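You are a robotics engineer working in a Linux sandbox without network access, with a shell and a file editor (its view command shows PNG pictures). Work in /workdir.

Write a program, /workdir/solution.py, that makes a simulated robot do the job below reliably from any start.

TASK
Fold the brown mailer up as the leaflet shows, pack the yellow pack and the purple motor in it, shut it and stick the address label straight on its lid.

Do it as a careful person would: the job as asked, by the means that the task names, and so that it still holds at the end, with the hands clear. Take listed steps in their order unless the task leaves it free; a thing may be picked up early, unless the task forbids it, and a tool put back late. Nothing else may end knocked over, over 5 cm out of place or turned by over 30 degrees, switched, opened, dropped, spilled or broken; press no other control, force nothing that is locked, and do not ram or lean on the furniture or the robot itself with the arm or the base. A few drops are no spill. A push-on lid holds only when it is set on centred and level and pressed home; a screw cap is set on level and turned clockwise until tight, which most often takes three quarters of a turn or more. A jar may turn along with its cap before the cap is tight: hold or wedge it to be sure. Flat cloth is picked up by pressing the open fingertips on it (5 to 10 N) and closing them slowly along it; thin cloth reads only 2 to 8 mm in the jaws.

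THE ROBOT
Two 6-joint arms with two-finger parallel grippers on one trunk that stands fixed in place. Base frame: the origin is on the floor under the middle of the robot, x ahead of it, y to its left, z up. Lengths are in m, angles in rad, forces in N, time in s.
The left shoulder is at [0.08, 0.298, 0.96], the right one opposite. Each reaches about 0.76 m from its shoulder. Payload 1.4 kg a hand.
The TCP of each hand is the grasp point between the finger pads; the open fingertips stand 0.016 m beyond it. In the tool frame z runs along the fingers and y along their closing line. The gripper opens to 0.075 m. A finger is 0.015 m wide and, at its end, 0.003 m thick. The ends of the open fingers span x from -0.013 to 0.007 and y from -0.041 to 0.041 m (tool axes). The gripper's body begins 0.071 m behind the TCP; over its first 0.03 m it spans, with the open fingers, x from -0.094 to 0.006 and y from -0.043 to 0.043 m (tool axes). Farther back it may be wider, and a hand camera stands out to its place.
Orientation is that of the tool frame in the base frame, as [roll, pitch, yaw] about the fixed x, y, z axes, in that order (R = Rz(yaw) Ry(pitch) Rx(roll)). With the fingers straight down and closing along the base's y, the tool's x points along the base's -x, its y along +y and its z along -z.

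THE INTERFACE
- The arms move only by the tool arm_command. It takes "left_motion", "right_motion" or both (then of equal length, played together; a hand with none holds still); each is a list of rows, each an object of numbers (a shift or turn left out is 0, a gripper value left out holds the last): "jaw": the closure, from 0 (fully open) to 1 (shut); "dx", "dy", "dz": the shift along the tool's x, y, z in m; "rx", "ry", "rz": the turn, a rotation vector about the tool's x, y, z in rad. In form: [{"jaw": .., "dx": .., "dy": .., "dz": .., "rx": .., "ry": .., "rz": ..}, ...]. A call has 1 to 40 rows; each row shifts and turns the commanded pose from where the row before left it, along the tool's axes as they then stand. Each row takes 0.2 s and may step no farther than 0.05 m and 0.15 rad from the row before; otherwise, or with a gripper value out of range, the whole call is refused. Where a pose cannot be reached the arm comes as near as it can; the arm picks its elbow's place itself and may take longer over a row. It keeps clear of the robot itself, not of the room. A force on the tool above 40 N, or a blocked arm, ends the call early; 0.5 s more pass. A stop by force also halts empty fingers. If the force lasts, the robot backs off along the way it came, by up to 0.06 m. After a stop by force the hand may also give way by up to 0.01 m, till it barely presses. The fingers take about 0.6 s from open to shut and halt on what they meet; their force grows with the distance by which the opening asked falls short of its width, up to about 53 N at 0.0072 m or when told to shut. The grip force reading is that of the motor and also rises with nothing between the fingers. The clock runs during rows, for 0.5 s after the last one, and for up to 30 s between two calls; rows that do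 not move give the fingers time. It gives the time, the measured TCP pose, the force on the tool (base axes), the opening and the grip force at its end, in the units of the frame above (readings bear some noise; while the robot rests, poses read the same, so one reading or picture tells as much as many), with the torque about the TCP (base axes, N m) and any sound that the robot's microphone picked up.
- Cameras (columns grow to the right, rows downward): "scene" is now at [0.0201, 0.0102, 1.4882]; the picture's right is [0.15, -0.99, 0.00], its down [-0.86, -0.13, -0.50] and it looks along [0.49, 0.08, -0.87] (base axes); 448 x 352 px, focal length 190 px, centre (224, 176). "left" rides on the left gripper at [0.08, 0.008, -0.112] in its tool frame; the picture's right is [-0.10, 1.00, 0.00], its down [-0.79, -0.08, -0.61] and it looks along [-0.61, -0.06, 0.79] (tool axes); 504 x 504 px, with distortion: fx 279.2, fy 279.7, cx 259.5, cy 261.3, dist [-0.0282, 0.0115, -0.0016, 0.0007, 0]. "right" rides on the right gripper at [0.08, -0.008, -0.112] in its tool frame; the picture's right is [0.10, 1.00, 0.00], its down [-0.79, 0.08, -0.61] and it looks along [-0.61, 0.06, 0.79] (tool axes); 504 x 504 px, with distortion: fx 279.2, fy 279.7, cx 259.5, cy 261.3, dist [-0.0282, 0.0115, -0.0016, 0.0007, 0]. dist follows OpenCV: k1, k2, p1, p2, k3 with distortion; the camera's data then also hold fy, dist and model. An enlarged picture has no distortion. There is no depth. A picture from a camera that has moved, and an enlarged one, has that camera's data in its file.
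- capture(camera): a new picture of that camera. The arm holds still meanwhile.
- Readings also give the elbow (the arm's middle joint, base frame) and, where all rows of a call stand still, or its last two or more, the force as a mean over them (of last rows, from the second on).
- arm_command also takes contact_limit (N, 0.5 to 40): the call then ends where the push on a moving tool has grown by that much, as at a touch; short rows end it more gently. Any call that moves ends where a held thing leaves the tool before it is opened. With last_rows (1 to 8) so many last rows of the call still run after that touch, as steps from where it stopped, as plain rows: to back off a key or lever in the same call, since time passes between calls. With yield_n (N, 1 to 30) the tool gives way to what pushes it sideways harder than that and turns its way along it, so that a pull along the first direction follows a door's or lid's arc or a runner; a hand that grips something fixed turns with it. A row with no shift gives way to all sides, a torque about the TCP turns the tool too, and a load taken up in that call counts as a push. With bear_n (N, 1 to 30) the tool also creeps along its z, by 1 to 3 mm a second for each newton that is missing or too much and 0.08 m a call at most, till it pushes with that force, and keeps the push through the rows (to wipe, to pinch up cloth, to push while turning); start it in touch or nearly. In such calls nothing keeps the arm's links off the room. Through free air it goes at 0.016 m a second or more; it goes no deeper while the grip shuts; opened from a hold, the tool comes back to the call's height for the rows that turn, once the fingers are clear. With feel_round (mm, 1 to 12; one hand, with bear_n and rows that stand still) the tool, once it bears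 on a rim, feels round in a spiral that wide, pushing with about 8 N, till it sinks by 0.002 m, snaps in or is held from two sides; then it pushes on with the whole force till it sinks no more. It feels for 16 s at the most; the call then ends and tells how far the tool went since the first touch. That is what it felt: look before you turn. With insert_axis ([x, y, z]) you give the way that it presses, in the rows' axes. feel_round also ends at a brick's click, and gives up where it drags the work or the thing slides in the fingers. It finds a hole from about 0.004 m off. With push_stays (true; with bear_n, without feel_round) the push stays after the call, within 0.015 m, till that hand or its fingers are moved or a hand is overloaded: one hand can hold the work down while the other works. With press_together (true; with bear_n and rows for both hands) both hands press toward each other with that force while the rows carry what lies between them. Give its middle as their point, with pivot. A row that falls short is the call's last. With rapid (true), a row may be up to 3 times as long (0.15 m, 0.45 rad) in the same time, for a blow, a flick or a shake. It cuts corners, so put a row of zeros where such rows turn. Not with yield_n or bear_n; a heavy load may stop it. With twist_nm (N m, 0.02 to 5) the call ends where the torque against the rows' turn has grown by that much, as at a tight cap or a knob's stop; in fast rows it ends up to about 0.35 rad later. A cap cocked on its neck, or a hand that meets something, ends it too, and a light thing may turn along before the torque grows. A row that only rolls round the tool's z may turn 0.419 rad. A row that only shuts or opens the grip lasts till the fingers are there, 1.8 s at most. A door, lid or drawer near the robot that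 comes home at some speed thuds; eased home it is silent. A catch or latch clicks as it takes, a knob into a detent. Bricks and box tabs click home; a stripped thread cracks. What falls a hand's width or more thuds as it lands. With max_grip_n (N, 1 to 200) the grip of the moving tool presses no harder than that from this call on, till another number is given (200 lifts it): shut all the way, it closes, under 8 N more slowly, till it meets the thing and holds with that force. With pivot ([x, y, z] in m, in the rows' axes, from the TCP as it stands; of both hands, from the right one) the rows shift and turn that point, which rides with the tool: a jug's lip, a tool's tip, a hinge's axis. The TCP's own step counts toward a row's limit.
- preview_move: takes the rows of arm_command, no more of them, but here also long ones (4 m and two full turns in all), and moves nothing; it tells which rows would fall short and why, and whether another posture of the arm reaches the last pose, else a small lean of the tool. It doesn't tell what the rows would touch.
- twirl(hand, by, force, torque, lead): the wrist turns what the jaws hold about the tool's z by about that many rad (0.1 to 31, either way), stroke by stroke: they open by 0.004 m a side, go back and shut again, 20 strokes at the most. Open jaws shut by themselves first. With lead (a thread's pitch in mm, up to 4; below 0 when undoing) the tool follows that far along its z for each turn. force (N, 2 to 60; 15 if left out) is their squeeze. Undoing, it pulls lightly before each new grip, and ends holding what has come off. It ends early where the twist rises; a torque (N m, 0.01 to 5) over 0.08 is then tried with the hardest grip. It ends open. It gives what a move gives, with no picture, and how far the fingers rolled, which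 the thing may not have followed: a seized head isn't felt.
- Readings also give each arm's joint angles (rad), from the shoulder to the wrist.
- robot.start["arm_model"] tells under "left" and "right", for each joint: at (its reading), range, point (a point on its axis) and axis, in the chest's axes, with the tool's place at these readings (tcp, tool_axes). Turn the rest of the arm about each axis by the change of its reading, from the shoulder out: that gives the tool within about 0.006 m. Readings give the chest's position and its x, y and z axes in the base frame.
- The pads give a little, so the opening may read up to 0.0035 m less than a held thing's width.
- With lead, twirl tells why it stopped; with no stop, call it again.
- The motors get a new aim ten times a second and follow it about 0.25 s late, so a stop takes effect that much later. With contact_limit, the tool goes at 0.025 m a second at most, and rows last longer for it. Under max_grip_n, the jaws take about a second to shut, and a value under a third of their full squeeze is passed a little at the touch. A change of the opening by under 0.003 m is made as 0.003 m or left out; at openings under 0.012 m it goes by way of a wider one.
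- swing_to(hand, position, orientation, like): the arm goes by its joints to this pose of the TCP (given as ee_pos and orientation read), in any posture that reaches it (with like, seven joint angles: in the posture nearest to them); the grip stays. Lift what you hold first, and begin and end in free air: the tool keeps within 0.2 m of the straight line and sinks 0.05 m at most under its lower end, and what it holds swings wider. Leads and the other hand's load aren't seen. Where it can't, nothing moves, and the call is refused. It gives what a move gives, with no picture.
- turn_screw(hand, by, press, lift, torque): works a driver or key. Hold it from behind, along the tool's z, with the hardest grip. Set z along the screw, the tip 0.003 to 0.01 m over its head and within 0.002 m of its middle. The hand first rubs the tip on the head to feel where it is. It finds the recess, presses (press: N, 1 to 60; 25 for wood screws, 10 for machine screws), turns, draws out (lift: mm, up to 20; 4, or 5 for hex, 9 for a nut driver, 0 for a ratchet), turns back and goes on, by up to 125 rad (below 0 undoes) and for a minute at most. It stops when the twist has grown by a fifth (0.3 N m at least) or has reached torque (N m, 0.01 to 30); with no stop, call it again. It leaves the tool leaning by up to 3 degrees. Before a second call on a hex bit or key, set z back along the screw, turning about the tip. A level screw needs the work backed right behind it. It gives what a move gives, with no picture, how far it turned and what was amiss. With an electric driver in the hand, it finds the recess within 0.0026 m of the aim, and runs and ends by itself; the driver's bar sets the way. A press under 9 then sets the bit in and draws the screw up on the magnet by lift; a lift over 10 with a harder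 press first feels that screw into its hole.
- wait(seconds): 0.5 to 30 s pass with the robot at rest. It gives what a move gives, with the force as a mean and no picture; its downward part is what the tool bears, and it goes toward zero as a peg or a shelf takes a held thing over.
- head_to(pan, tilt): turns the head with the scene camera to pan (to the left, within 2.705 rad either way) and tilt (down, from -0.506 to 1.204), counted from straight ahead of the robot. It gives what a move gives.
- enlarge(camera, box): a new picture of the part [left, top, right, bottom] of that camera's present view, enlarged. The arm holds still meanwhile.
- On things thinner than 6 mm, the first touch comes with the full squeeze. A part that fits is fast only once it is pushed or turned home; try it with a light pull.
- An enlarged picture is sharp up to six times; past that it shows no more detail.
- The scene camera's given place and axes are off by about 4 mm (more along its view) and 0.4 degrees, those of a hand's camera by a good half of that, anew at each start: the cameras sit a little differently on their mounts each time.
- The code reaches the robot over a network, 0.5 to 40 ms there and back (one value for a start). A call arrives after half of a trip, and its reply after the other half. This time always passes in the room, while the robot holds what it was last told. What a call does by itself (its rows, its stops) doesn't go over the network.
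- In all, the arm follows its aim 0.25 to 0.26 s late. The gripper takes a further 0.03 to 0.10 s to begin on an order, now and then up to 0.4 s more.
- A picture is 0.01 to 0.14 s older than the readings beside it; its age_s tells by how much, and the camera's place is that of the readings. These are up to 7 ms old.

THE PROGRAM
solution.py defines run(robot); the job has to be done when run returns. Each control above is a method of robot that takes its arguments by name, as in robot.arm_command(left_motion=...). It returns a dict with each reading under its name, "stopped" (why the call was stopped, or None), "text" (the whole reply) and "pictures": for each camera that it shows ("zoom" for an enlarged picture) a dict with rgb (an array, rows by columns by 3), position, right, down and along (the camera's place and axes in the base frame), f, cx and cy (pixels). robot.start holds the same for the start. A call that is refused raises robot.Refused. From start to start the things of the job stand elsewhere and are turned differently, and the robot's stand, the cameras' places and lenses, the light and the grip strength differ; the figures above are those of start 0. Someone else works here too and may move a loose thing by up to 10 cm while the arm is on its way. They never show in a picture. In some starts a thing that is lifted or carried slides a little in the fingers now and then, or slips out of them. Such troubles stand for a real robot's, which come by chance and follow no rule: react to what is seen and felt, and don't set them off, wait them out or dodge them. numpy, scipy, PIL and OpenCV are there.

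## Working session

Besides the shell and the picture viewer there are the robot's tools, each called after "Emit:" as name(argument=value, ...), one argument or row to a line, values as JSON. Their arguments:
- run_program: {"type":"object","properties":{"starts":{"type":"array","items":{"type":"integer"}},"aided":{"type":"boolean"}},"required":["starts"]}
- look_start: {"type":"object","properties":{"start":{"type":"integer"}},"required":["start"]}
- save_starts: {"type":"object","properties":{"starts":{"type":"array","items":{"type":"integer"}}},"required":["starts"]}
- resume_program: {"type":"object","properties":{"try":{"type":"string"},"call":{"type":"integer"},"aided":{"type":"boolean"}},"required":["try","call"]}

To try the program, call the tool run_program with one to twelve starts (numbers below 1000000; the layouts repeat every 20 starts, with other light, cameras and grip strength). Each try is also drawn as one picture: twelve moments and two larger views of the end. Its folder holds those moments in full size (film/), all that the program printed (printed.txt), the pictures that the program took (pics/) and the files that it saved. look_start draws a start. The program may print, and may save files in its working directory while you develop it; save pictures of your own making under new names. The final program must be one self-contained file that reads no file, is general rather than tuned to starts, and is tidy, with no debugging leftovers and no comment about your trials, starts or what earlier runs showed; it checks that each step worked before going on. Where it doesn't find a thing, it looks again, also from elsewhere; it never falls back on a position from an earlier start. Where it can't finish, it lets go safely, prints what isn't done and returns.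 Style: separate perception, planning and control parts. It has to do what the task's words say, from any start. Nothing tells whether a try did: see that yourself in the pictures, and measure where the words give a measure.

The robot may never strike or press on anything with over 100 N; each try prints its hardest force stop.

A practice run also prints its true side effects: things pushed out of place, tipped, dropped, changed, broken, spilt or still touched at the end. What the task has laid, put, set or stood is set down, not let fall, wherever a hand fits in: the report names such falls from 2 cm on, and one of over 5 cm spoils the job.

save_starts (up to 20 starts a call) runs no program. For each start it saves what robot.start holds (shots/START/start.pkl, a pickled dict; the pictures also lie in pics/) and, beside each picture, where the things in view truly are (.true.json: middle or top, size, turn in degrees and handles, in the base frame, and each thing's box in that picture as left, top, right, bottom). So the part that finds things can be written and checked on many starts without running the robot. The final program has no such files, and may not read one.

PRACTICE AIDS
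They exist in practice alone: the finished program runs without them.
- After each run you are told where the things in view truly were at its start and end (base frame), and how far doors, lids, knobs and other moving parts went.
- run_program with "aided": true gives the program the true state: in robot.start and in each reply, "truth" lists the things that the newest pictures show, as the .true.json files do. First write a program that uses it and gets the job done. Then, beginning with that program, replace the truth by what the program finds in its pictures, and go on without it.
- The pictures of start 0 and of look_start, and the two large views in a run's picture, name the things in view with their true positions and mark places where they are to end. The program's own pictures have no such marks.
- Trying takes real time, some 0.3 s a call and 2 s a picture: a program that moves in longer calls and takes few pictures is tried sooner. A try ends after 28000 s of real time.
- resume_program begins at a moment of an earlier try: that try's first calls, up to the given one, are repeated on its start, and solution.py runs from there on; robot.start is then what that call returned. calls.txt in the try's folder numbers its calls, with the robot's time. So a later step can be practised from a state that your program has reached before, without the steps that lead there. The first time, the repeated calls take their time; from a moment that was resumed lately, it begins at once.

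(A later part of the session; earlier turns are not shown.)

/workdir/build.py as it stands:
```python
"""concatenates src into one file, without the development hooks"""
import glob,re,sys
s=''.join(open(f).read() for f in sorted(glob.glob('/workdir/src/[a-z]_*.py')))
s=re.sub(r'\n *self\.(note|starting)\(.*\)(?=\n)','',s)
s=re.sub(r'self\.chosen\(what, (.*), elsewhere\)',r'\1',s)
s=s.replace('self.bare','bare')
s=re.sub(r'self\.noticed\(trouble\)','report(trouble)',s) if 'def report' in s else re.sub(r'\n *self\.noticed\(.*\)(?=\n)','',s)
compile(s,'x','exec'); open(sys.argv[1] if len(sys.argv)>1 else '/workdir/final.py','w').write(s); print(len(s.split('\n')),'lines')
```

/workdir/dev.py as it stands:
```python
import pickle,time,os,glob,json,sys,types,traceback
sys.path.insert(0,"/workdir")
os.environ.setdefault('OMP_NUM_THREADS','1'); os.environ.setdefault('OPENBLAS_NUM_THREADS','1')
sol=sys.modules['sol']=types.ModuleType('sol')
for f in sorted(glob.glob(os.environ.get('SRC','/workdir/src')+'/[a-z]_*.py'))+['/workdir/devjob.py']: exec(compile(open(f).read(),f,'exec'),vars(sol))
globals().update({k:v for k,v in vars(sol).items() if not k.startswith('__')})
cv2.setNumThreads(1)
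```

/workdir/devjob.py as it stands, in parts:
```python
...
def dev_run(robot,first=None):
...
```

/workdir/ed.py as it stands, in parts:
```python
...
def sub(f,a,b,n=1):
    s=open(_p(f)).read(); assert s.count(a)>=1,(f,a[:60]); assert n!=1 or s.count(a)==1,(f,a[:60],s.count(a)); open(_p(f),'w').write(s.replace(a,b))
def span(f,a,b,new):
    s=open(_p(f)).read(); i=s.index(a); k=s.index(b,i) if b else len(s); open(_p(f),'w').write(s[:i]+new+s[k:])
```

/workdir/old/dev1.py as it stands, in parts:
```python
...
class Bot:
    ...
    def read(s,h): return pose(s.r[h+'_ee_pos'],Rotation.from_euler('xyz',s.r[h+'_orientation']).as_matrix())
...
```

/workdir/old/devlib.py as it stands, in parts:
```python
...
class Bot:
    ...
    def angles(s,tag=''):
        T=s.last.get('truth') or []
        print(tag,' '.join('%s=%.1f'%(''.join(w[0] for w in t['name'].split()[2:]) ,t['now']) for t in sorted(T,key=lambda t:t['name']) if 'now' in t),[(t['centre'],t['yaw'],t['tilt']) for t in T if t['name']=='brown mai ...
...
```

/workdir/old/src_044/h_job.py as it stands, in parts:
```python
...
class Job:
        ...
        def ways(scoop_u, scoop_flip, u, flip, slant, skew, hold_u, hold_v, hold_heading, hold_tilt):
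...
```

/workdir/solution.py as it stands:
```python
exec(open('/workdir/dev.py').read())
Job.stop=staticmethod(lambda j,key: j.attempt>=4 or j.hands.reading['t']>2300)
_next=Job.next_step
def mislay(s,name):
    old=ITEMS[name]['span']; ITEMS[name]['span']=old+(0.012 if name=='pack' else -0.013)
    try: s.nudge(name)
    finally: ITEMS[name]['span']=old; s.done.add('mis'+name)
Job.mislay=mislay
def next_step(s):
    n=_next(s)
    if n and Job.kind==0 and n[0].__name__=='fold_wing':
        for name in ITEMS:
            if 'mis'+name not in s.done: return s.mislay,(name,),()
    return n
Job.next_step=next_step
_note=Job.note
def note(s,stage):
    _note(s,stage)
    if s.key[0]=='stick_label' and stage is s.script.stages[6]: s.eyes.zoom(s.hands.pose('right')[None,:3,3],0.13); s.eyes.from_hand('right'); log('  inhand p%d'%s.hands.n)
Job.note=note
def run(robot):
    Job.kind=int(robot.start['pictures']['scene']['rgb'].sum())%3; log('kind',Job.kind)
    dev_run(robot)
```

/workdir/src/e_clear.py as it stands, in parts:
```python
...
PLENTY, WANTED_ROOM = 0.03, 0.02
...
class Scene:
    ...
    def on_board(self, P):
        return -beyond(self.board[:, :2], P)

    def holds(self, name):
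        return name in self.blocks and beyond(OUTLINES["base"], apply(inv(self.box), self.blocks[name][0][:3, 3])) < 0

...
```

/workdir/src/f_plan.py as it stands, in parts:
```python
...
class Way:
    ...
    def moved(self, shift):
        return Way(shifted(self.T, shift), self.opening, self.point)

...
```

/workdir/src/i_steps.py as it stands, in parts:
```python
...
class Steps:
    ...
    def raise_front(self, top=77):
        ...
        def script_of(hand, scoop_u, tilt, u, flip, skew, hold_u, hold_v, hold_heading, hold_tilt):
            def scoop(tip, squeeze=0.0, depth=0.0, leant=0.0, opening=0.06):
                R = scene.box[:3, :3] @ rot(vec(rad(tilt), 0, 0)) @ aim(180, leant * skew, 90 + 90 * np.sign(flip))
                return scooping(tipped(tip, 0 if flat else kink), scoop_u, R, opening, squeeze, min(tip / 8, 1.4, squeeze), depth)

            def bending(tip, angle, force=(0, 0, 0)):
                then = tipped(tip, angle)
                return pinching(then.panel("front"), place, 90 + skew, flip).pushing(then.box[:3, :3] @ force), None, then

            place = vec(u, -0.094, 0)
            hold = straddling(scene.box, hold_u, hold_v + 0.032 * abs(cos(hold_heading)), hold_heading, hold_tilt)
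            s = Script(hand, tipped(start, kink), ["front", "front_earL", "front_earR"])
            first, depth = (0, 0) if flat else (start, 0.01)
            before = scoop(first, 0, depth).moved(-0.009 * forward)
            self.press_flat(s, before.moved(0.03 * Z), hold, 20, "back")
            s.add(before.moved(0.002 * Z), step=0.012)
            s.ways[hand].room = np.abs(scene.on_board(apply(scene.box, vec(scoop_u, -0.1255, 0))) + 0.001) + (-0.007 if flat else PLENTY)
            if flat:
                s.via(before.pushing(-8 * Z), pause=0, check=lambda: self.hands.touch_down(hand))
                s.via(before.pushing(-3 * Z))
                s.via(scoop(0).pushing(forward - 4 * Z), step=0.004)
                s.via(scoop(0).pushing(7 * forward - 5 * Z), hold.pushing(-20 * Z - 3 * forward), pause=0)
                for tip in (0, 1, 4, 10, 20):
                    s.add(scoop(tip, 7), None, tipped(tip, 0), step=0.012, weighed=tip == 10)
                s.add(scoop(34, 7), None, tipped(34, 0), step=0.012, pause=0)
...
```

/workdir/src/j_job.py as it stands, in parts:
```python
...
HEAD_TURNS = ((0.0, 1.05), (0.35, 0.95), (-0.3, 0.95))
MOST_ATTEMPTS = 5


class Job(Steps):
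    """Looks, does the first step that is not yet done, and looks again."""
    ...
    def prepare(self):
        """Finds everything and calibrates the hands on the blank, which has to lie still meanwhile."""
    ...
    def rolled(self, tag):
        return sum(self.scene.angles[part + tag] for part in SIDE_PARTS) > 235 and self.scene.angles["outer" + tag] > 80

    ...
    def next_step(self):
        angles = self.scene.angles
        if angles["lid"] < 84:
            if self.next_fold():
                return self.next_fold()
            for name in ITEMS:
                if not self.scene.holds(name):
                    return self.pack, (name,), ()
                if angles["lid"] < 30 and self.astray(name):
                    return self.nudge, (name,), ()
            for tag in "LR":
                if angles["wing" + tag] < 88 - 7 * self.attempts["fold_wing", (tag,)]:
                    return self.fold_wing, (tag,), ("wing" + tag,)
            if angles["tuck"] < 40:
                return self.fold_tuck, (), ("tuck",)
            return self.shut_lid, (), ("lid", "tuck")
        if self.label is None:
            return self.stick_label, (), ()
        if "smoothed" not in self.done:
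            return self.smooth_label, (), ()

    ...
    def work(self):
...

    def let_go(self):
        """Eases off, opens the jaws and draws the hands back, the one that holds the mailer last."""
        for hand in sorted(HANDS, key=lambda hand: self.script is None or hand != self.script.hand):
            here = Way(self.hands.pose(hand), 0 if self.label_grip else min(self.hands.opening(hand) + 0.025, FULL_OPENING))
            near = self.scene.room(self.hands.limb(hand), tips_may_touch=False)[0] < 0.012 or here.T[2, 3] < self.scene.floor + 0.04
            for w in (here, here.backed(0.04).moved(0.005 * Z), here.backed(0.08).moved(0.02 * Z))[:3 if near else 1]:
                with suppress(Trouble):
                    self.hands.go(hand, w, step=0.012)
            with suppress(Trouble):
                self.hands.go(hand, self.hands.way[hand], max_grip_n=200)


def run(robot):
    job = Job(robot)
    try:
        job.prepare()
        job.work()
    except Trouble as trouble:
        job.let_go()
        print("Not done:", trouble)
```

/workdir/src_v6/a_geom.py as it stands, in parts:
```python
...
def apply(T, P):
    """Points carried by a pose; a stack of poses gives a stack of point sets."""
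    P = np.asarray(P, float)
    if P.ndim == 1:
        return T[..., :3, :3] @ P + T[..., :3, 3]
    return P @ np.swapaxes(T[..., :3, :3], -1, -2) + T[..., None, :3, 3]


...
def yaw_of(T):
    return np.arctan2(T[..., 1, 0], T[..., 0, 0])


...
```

```bash
cd /workdir && cat src/f_plan.py; grep -h "plan raise" runs/08[056]_*/log.txt | sed 's/.*room/room/' | cut -c1-20 | tr '\n' ';'
```

```text
# ======================================================================================
# Planning: hand poses for a piece of work, and routes between them
# ======================================================================================
class Way:
    """A place for a point of the tool, the tool's axes, the jaws' opening and the push, in the base frame."""

    def __init__(self, T, opening=0.0, point=TIP, force=(0, 0, 0)):
        self.T, self.opening, self.point, self.force = T, opening, np.asarray(point, float), np.asarray(force, float)
        self.room = PLENTY

    def pushing(self, force):
        return Way(self.T, self.opening, self.point, force)

    def opened(self, opening):
        return Way(self.T, opening, self.point, self.force)

    def moved(self, shift):
        return Way(shifted(self.T, shift), self.opening, self.point)

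    def backed(self, distance):
        return self.moved(-distance * self.T[..., :3, 2])


def way(frame, place, R, opening=0.0, point=TIP, force=(0, 0, 0)):
    """A Way that is given in another frame."""
    return Way(frame @ pose(np.asarray(place) - turned(R, point), R), opening, point, turned(frame[..., :3, :3], force))


@dataclass
class Stage:
    """One moment of a piece of work: the scene then, the hands' ways and what their fingers touch."""
    scene: Scene
    ways: dict
    touched: dict
    anchored: bool = False     # the ways do not go by the mailer's place
    step: float = 0.02         # length of the rows that lead here; None where the stage only has to leave room
    free: bool = False         # the hands come here by any free route ...
    load: tuple = None         # ... maybe with a block in the jaws
    pause: float = None        # seconds of rest
    settle: bool = False       # the working hand makes good what it lags
    check: object = None       # raises Trouble unless all is well
    grip: float = None         # the greatest squeeze from here on
    weighed: bool = True


class Script:
    """The stages of a piece of work for a working and a holding hand; what is not given anew stays as it is."""

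    def __init__(self, hand, scene, touched=(), held=(), anchored=False):
        self.hand, self.scene, self.anchored, self.ways, self.stages = hand, scene, anchored, {}, []
        self.touched = {hand: touched, other_than(hand): held}

    def add(self, work=None, hold=None, scene=None, **manner):
        given = {self.hand: work, other_than(self.hand): hold}
        self.ways = {**self.ways, **{hand: w for hand, w in given.items() if w}}
        self.scene = scene or self.scene
        self.stages.append(Stage(self.scene, self.ways, self.touched, self.anchored, **manner))

    def via(self, *given, **manner):
        """A stage that lies so near to others that its room need not be looked at."""
        self.add(*given, weighed=False, **manner)

    def or_else(self, **angles):
        """The last stage has to leave room at these angles, too."""
        self.stages.append(Stage(self.scene.but(**angles), self.ways, self.touched, step=None))


def leeway(arms, stages, cost, limit, moves=None):
    """For each candidate: the least room (m) that the arms have in these stages, and its cost with that of the
    tight places added. Candidates whose cost passes the limit are given up.

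    With `moves`, the mailer is first taken along these displacements, and the work is done at the last one."""
    count, joints, stages = len(cost), {}, [stage for stage in stages if stage.weighed]
    least, cost = np.full(count, PLENTY), cost.copy()

    def weigh(room, which=slice(None), weight=1):
        least[which] = np.minimum(least[which], room)
        cost[which] += weight * np.maximum(WANTED_ROOM - room, 0) ** 3 / WANTED_ROOM ** 2

    if moves:
        weigh(stages[0].scene.room_on_the_way(moves), weight=4)
    for stage in stages:
        for hand, w in stage.ways.items():
            if w not in joints:
                arm, moved = arms[hand], moves[-1] if moves and not stage.anchored else np.eye(4)
                q = np.broadcast_to(arm.joints_for(moved @ w.T, 2), (count, 6))
                joints[w] = [q, q + arm.lead(q, turned(moved[..., :3, :3], w.force), w.point) if w.force.any() else q]
                slack = np.minimum(arm.slack(np.array(joints[w])).min(0), arm.slack(arm.solve(inv(arm.foot) @ moved @ w.T)))
                weigh(np.minimum(w.room, 0.004 + 0.08 * slack))
    cost[np.argsort(cost)[300:]] += 1
    limit = min(limit, 1.0)
    for stage in stages:
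        alive = np.flatnonzero(cost <= limit)
        if not len(alive):
            break
        limbs = {hand: [Limb(arms[hand], q[alive], w.opening, truly) for q, truly in zip(joints[w], (True, False))]
                 for hand, w in stage.ways.items()}
        for hand, (true, aimed) in limbs.items():
            room = stage.scene.room(true, stage.touched[hand], moved=moves[-1][alive] if moves else None)
            weigh(np.minimum(room, aimed.room_to_trunk()), alive)
        if len(limbs) == 2:
            weigh(np.min([a.room_to_limb(b) for a, b in zip(limbs["left"], limbs["right"])], 0), alive)
    return least, np.where(cost <= limit, cost, cost + 1)


def breed(judge, ranges, seed=0, hint=None, rounds=30, count=200, kept=40):
    """Values in these ranges of which the judge thinks best, with the room and the cost that it gives them."""
    rng = np.random.default_rng(seed)
    low, high = np.array(list(ranges.values()), float).T
    values = rng.uniform(low, high, (1200, len(low)))
    if hint:
        known = [name in hint for name in ranges]
        values[:1 if all(known) else 300, known] = [hint[name] for name in ranges if name in hint]
    best = np.zeros((0, len(low) + 2))
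    for turn in range(rounds):
        least, cost = judge(dict(zip(ranges, values.T)), best[-1, -1] if turn else np.inf)
        best = np.vstack([best, np.c_[values, least, cost]])
        best = best[np.argsort(best[:, -1])[:kept]]
        a, b, c = best[rng.integers(kept, size=(3, count)), :-2]
        step = rng.normal(size=a.shape) * (high - low) * 10 ** rng.uniform(-1.7, -0.5, (count, 1))
        values = a + (b - c) * rng.uniform(-0.4, 0.6, (count, 1)).clip(0) + step * (rng.uniform(size=a.shape) < 0.35)
        values = np.clip(values, low, high)
    return dict(zip(ranges, best[0])), best[0, -2], best[0, -1]


HANDY_PLACE = pose([0.42, 0, 0], rot(-Z * np.pi / 2))
RELOCATIONS = dict(shift_x=(-0.12, 0.12), shift_y=(-0.16, 0.16), swing=(-60, 60))


def handy_place(scene, from_feeder):
    """The place where both arms reach the mailer best, as far as the feeder allows."""
    return shifted(HANDY_PLACE, vec(0, max(scene.blocks["feeder"][0][1, 3] + from_feeder, 0.02), scene.floor))


def awkwardness(box, place=HANDY_PLACE, filled=False):
    """A cost that grows as the mailer stands farther from a place. Once filled, it should keep facing the robot for its label."""
    turn = np.abs(yaw_of(inv(place) @ box))
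    return 0.02 * np.linalg.norm((box - place)[..., :2, 3], axis=-1) + 0.003 * turn + 0.1 * filled * np.maximum(turn - 0.3, 0)


def relocation(box, share, shift_x, shift_y, swing):
    return pose(share * vec(shift_x, shift_y, 0)) @ turn_about(box[:3, 3], vec(0, 0, rad(share * swing)))


def making_way(scene, name, lookouts, berth):
    """The move that brings the mailer as near to its handy place as leaves a berth round the lines from an item to
    the lookouts; None where that would gain little."""
    goal, corners = handy_place(scene, 0.27), PANEL_CORNERS["base"]
    x, y = np.c_[[0, 0], (goal - scene.box)[:2, 3:] + np.mgrid[-0.08:0.11:0.02, -0.14:0.19:0.02].reshape(2, -1)]
    swing = np.degrees(yaw_of(inv(scene.box) @ goal)) * (np.arange(len(x)) > 0)
    moves = [relocation(scene.box, share, x, y, swing) for share in np.linspace(0, 1, 9)]
    cost = 0.3 * np.abs(apply(moves[-1] @ scene.box, corners) - apply(goal, corners)).max((1, 2))
    cost[1:] += 6 * np.maximum(0.008 - scene.room_on_the_way(moves), 0)[1:]
    if name in scene.blocks:
        item, card = scene.blocks[name][0][:3, 3], np.vstack(list(scene.points.values()))
        lines = np.vstack([np.linspace(item, item + 0.3 * unit(lookout - item), 12) for lookout in lookouts])
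        cost += [2 * max(berth - cdist(P, card).min(), 0) for P in apply(inv(moves[-1]), lines)]
    return moves[-1][np.argmin(cost)] if cost.min() < cost[0] - 0.008 else None


class Plan:
    """The best values for a hand's script, with the mailer where it is or where it had better be."""

    def __init__(self, arms, scene, script_of, hand, ranges, dislike, seed, hint, elsewhere=False):
        def parted(values):
            return {name: values[name] for name in ranges}, {name: values.get(name, 0.0) for name in RELOCATIONS}

        def judge(values, limit):
            own, place = parted(values)
            cost = 0 * next(iter(own.values())) + (dislike(**own) if dislike else 0)
            moves = [relocation(scene.box, share, **place) for share in np.linspace(0, 1, 7)]
            cost = cost + awkwardness(moves[-1] @ scene.box, filled=scene.holds("pack"))
            return leeway(arms, script_of(hand, **own).stages, cost, limit, elsewhere and moves)

        values, self.room, self.cost = breed(judge, {**ranges, **RELOCATIONS} if elsewhere else ranges, seed, hint, 42 if elsewhere else min(8 + 2 * len(ranges), 32))
        self.hand, (self.values, place) = hand, parted(values)
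        self.move = relocation(scene.box, 1, **place)


JOINT_REACH = np.array([0.45, 0.45, 0.4, 0.3, 0.22, 0.15])     # m of hand travel per rad, roughly


def joint_line(a, b, step=0.025):
    return np.linspace(a, b, int(np.linalg.norm((b - a) * JOINT_REACH) / step) + 2)


def route(arm, scene, start, goal, opening, other, load=None):
    """Joint angles that lead from start to goal clear of the scene and the other limb, or None."""
    def room(q):
        limb = Limb(arm, q, opening, load=load)
        least = np.minimum(scene.room(limb, tips_may_touch=False), limb.room_to_limb(other))
        return np.minimum(least, limb.points[..., 2].min(-1) - scene.floor)

    ends, berth = room(np.array([start, goal])), WANTED_ROOM

    def free(q, spare=0.0):
        wanted = berth
        for end, there in zip((start, goal), ends):
            wanted = np.minimum(wanted, there - 0.002 + 0.12 * np.linalg.norm((q - end) * JOINT_REACH, axis=1))
        return room(q) >= wanted + spare

    def joined(a, b):
        return free(joint_line(a, b)).all()

    if joined(start, goal):
        return [goal]
    rng, nodes, known = np.random.default_rng(0), np.array([start, goal]), {}
    for spread, berth in ((0.04, 0.02), (0.07, 0.02), (0.11, 0.02), (0.16, 0.016), (0.03, 0.012), (0.07, 0.008), (0.2, 0.004)):
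        known = known if berth == WANTED_ROOM else {edge: True for edge in known if known[edge]}
        vias = start + rng.uniform(-0.2, 1.2, (400, 1)).clip(0, 1) * (goal - start)
        T = arm.chain(vias)[0]
        back, up = rng.uniform(-1, 2, (2, 400, 1)).clip(0) * spread
        vias = arm.solve(shifted(T, up * Z - back * T[:, :3, 2])) + rng.normal(size=(400, 6)) * rng.uniform(size=(400, 1)) * spread / JOINT_REACH
        vias = vias[arm.slack(vias) > 0.05]
        nodes = np.vstack([nodes, vias[free(vias, 0.006)] if len(vias) else vias])
        length = cdist(nodes * JOINT_REACH, nodes * JOINT_REACH)
        graph = np.where(length <= np.sort(length, 1)[:, [min(12, len(nodes) - 1)]], length, 0)
        for _ in range(40):
            for edge in [edge for edge, fine in known.items() if not fine]:
                graph[edge] = graph[edge[::-1]] = 0
            before, path = dijkstra(graph, False, 1, True)[1], [0]
            while path[-1] not in (1, -9999):
                path.append(before[path[-1]])
            if path[-1] != 1:
                break
            edges = list(zip(path, path[1:]))
            known.update({edge: joined(*nodes[list(edge)]) for edge in edges if edge not in known})
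            if all(known[edge] for edge in edges):
                kept = [0]
                while kept[-1] < len(path) - 1:
                    kept.append(next(k for k in range(len(path) - 1, 0, -1)
                                     if k == kept[-1] + 1 or joined(nodes[path[kept[-1]]], nodes[path[k]])))
                return [nodes[path[k]] for k in kept[1:]]
    return None


def viewpoints(arm, scene, other, view, camera, count=8):
    """Joint angles, as unlike each other as can be, from which a hand's camera (at this pose on the tool) sees the blank."""
    rng, middle = np.random.default_rng(0), apply(scene.box, BACK_CREASE)
    home = np.degrees(np.arctan2(*(arm.base - middle)[1::-1]))
    T = pose(middle + rng.uniform((-0.2, -0.2, 0.08), (0.12, 0.2, 0.17), (5000, 3)),
             aim(*rng.uniform((0, 0, home - 130), (360, 60, home + 130), (5000, 3)).T))
    T = T[arm.slack(arm.solve(T)) > 0.2]
    pixels = view.pixels(apply(view.T @ inv(T @ camera) @ scene.box, EDGE_POINT[EDGE_CUT]))
    seen = (view.shows(pixels, 25) & (sample(np.float32(view.hidden), pixels) < 0.5)).mean(1)
    q = arm.solve(T[np.argsort(-seen)[:max((seen > 0.55).sum(), 60)]])
    limb = Limb(arm, q, 0)
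    q = q[np.minimum(scene.room(limb, tips_may_touch=False), limb.room_to_limb(other) - 0.02) > 0.029]
    chosen = [0]
    for _ in range(count - 1):
        chosen.append(np.argmax(cdist(q, q[chosen]).min(1)))
    for k in range(1, count):
        chosen[k:] = sorted(chosen[k:], key=lambda later: np.linalg.norm(q[later] - q[chosen[k - 1]]))
    return q[chosen]
room 4 cost 29 16s ;room 12 cost 14 17s ;room 3 cost 23 17s ;room 8 cost 18 11s ;room -82 cost 16488 ;room 18 cost 8 9s ;room 1 cost 32 15s ;room 2 cost 19 16s ;room 3 cost 27 16s ;room 12 cost 11 11s ;room -1 cost 97 12s ;room 3 cost 21 18s ;room 2 cost 32 9s ;room 17 cost 7 6s ;room 4 cost 22 9s ;room -82 cost 16605 ;room -12 cost 110 7s;room 3 cost 21 7s ;room 16 cost 10 6s ;room 16 cost 11 8s ;room 16 cost 11 8s ;room 2 cost 27 9s ;room 14 cost 16 9s ;room -1 cost 94 6s ;room 17 cost 3 9s ;room 2 cost 33 9s ;room 9 cost 14 9s ;room 3 cost 22 9s ;room 2 cost 30 9s ;room 3 cost 30 13s ;room 1 cost 32 13s ;room 6 cost 30 13s ;room 7 cost 29 10s ;room 6 cost 29 12s ;room 8 cost 28 12s ;room 2 cost 24 11s ;room 2 cost 19 13s ;room 2 cost 28 12s ;room 13 cost 12 8s ;room 9 cost 15 10s ;room -82 cost 16573 ;room 19 cost 8 7s ;room 17 cost 7 8s ;room 18 cost 3 12s ;room 11 cost 14 13s ;
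```

```bash
cd /workdir && cp -r src src_v7 && python - <<'E'
from ed import *
sub('i_steps','''            before = scoop(first, 0, depth).moved(-0.009 * forward)
''','''            ledge = scene.on_board(apply(scene.box, vec(scoop_u, -0.1165, 0))) + (0 if flat else PLENTY)
            before = scoop(first, 0, depth).moved(-np.clip(ledge / 2, 0.0065, 0.009)[..., None] * forward)
''')
sub('i_steps','''s.ways[hand].room = np.abs(scene.on_board(apply(scene.box, vec(scoop_u, -0.1255, 0))) + 0.001) + (-0.007 if flat else PLENTY)''','''s.ways[hand].room = ledge - 0.012''')
span('j_job','def run(robot):','print("Not done:", trouble)','''def report(trouble):
    if str(trouble):
        print("Trouble:", trouble)


def run(robot):
    job = Job(robot)
    try:
        job.prepare()
        job.work()
    except Exception as trouble:
        report(trouble)
        job.let_go()
    undone = job.left_undone()
    print("Not done: " + "; ".join(undone) if undone else "The mailer is packed, shut and labelled.")''')
sub('j_job','''    def let_go(self):''','''    def left_undone(self):
        """The parts of the job that the last look does not show done."""
        scene = self.scene
        straight = self.label is not None and abs(yaw_of(inv(scene.box) @ self.label)) < rad(8)
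        done = {"folding the mailer up": self.rolled("L") and self.rolled("R"),
                **{"packing the " + name: scene.holds(name) for name in ITEMS},
                "shutting the lid": scene.angles["lid"] >= SHUT, "sticking the label on straight": straight and "smoothed" in self.done}
        return [part for part in done if not done[part]]

    def let_go(self):''')
sub('j_job','if angles["lid"] < 84:','if angles["lid"] < SHUT:')
sub('j_job','MOST_ATTEMPTS = 5\n','MOST_ATTEMPTS = 5\nSHUT = 84                  # degrees of the lid, as seen\n')
E
cat ed.py; tail -22 src/j_job.py; grep -n "PLENTY =" src/*.py; sed -n '/def on_board/,/^    def [a-np-z]/p' src/e_clear.py; sed -n '/^def find_label/,$p' src/d_see.py; sed -n '/def holds/,+5p' src/e_clear.py
```

```text
import re
def _p(f): return '/workdir/'+(f if '.' in f else 'src/'+f+'.py')
def sub(f,a,b,n=1):
    s=open(_p(f)).read(); assert s.count(a)>=1,(f,a[:60]); assert n!=1 or s.count(a)==1,(f,a[:60],s.count(a)); open(_p(f),'w').write(s.replace(a,b))
def span(f,a,b,new):
    s=open(_p(f)).read(); i=s.index(a); k=s.index(b,i) if b else len(s); open(_p(f),'w').write(s[:i]+new+s[k:])
            for w in (here, here.backed(0.04).moved(0.005 * Z), here.backed(0.08).moved(0.02 * Z))[:3 if near else 1]:
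                with suppress(Trouble):
                    self.hands.go(hand, w, step=0.012)
            with suppress(Trouble):
                self.hands.go(hand, self.hands.way[hand], max_grip_n=200)


def report(trouble):
    if str(trouble):
        print("Trouble:", trouble)


def run(robot):
    job = Job(robot)
    try:
        job.prepare()
        job.work()
    except Exception as trouble:
        report(trouble)
        job.let_go()
    undone = job.left_undone()
    print("Not done: " + "; ".join(undone) if undone else "The mailer is packed, shut and labelled.")print("Not done:", trouble)
    def on_board(self, P):
        return -beyond(self.board[:, :2], P)

    def holds(self, name):
def find_label(view, z, over, on_feeder=True):
    """The pose of the label, which lies at this height over an area, or None."""
    per_metre = view.focal[0] / (view.T[2, 3] - z)
    white = closed(view.white, 0.012 * per_metre)
    parts = [(LABEL, np.float32(2 * white - 1))]
    if on_feeder:
        parts.append((FEEDER_BODY, np.float32(np.where(view.green, -0.3, 0.3) * ~white)))
    middles = [view.on_level(pixels.mean(0), z) for pixels in blobs(white, (0.035 * per_metre) ** 2)]
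    found = [fit_shape(view, parts, middle, range(0, 360, 15)) for middle in middles if beyond(over[:, :2], middle) < 0.02]
    T, fit = max(found, key=lambda pair: pair[1], default=(None, 0))
    return T if fit > 0.2 else None
    def holds(self, name):
        return name in self.blocks and beyond(OUTLINES["base"], apply(inv(self.box), self.blocks[name][0][:3, 3])) < 0

    def with_mailer_moved(self, T):
        blocks = {name: (T @ at if self.holds(name) else at, size) for name, (at, size) in self.blocks.items()}
        return Scene(T @ self.box, self.angles, blocks, self.floor, self.board)
```

```bash
cd /workdir && python - <<'E'
from ed import *
sub('j_job','labelled.")print("Not done:", trouble)','labelled.")')
sub('j_job','abs(yaw_of(inv(scene.box) @ self.label)) < rad(8)','abs(np.sin(yaw_of(inv(scene.box) @ self.label))) < sin(8)')
E
grep -h "  label" runs/086*/log.txt | tr '\n' ';' | cut -c1-900; grep -n "PLENTY" src/e_clear.py | head -3; grep -n "^LABEL" src/*.py; cat replan.py | head -30; timeout 500 python replan.py 086 'begin try 0' 40245 40001 40635 2>&1 | cut -c1-220 | tail
```

```text
  label [ 9.  4. 62.] -179.2;  label [ 9.  3. 62.] -179.3;  label [13.  8. 62.] -179.4;  label [12.  8. 62.] -179.5;  label [11.  6. 62.] -179.0;  label [11.  5. 63.] 179.7;  label [14.  4. 62.] 179.7;  label [14.  4. 62.] 179.8;  label [15.  2. 66.] 179.5;  label [15.  2. 66.] 179.6;  label [ 8.  3. 62.] -178.1;  label [ 7.  3. 62.] -178.8;  label [10.  8. 62.] 179.8;  label [10.  8. 62.] 179.8;  label [12.  5. 62.] -179.6;  label [12.  5. 62.] 179.7;  label [12. 10. 62.] 179.4;  label [12. 10. 62.] 179.5;  label [14. -2. 70.] 179.7;  label [14. -1. 70.] 179.7;
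15:PLENTY, WANTED_ROOM = 0.03, 0.02
88:        room = np.full(len(self.q), PLENTY)
91:        near = P[((P > self.points.min(0).min(0) - PLENTY) & (P < self.points.max(0).max(0) + PLENTY)).all(1)]
src/d_see.py:289:LABEL = block((-0.03, -0.04, 0), (0.03, 0.04, 0))
src/d_see.py:290:LABEL_ON_FEEDER = pose([0, -0.031, 0.037])
src/g_moves.py:23:LABEL_SEAT = pose([0.008, 0.001, 0.0665])
exec(open('/workdir/dev.py').read())
import re
os.environ['DRY']='1'
def marks(run,pat,starts):
    for n in starts:
        L=open(f'/workdir/runs/{run}_start{n}/log.txt').read().split('STEP ')
        for s in L[1:]:
            if re.match(pat,s) and 'move the mailer' not in s:
                c=int(re.search(r'call (\d+)',s)[1]); yield n,c,pickle.load(open(glob.glob(f'/workdir/runs/{run}_start{n}/mark_{c:03d}_*')[0],'rb'))
def replan(j,elsewhere=False):
    out=[]
    def plan(what,script_of,ranges_of,dislike=None,hands=HANDS,movable=True):
        ps=[Plan(j.arms,j.scene,script_of,h,ranges_of(h),dislike,0,None,elsewhere) for h in hands]; p=min(ps,key=lambda p:p.cost); p.script=script_of(p.hand,**p.values); out.append(p); raise Stop
    j.plan=plan; j.find_closely=lambda n:None
    try: getattr(j,j.key[0])(*j.key[1])
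    except Stop: return out[0]
if __name__=='__main__':
    for n,c,j in marks(sys.argv[1],sys.argv[2],sys.argv[3:]):
        p=replan(j,'ELSE' in os.environ); print(n,c,*j.key[1],p.hand,fmt({k.replace('last_','l').replace('first_','f'):v for k,v in p.values.items() if 'hold' not in k}),'room %.0f cost %.0f'%(p.room*1e3,p.cost*1e3),flush=True)
40245 62 left scoop_u=-0.066 tilt=8.63 u=-0.062 flip=-0.146 skew=-25.4 room 2 cost 23
40001 62 left scoop_u=-0.0602 tilt=9 u=-0.0607 flip=0.742 skew=-36.2 room 6 cost 26
40635 62 left scoop_u=-0.0515 tilt=7.27 u=-0.0524 flip=-0.347 skew=-0.31 room 14 cost 10
```

```bash
cd /workdir && cat > loader.py <<'E'
exec(open('/workdir/dev.py').read())
Job.stop=staticmethod(lambda j,key: j.attempt>=4 or j.hands.reading['t']>2300)
def run(robot): dev_run(robot)
E
python build.py && cp final.py solution.py && grep -n "bare\|note\|open(" solution.py | head
```

```text
2628 lines
214:        """Joint angles of the bare chain for a pose; out of reach, the elbow's lies under its range."""
2485:        bare = (view.green & inside).sum() / (inside.sum() + 1000)
2486:        if bare > 0.04:
2497:        bare = 1 - (shown * expected).sum() / (expected.sum() + 1)
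2498:        if bare > 0.5 + 0.1 * self.attempt:
```

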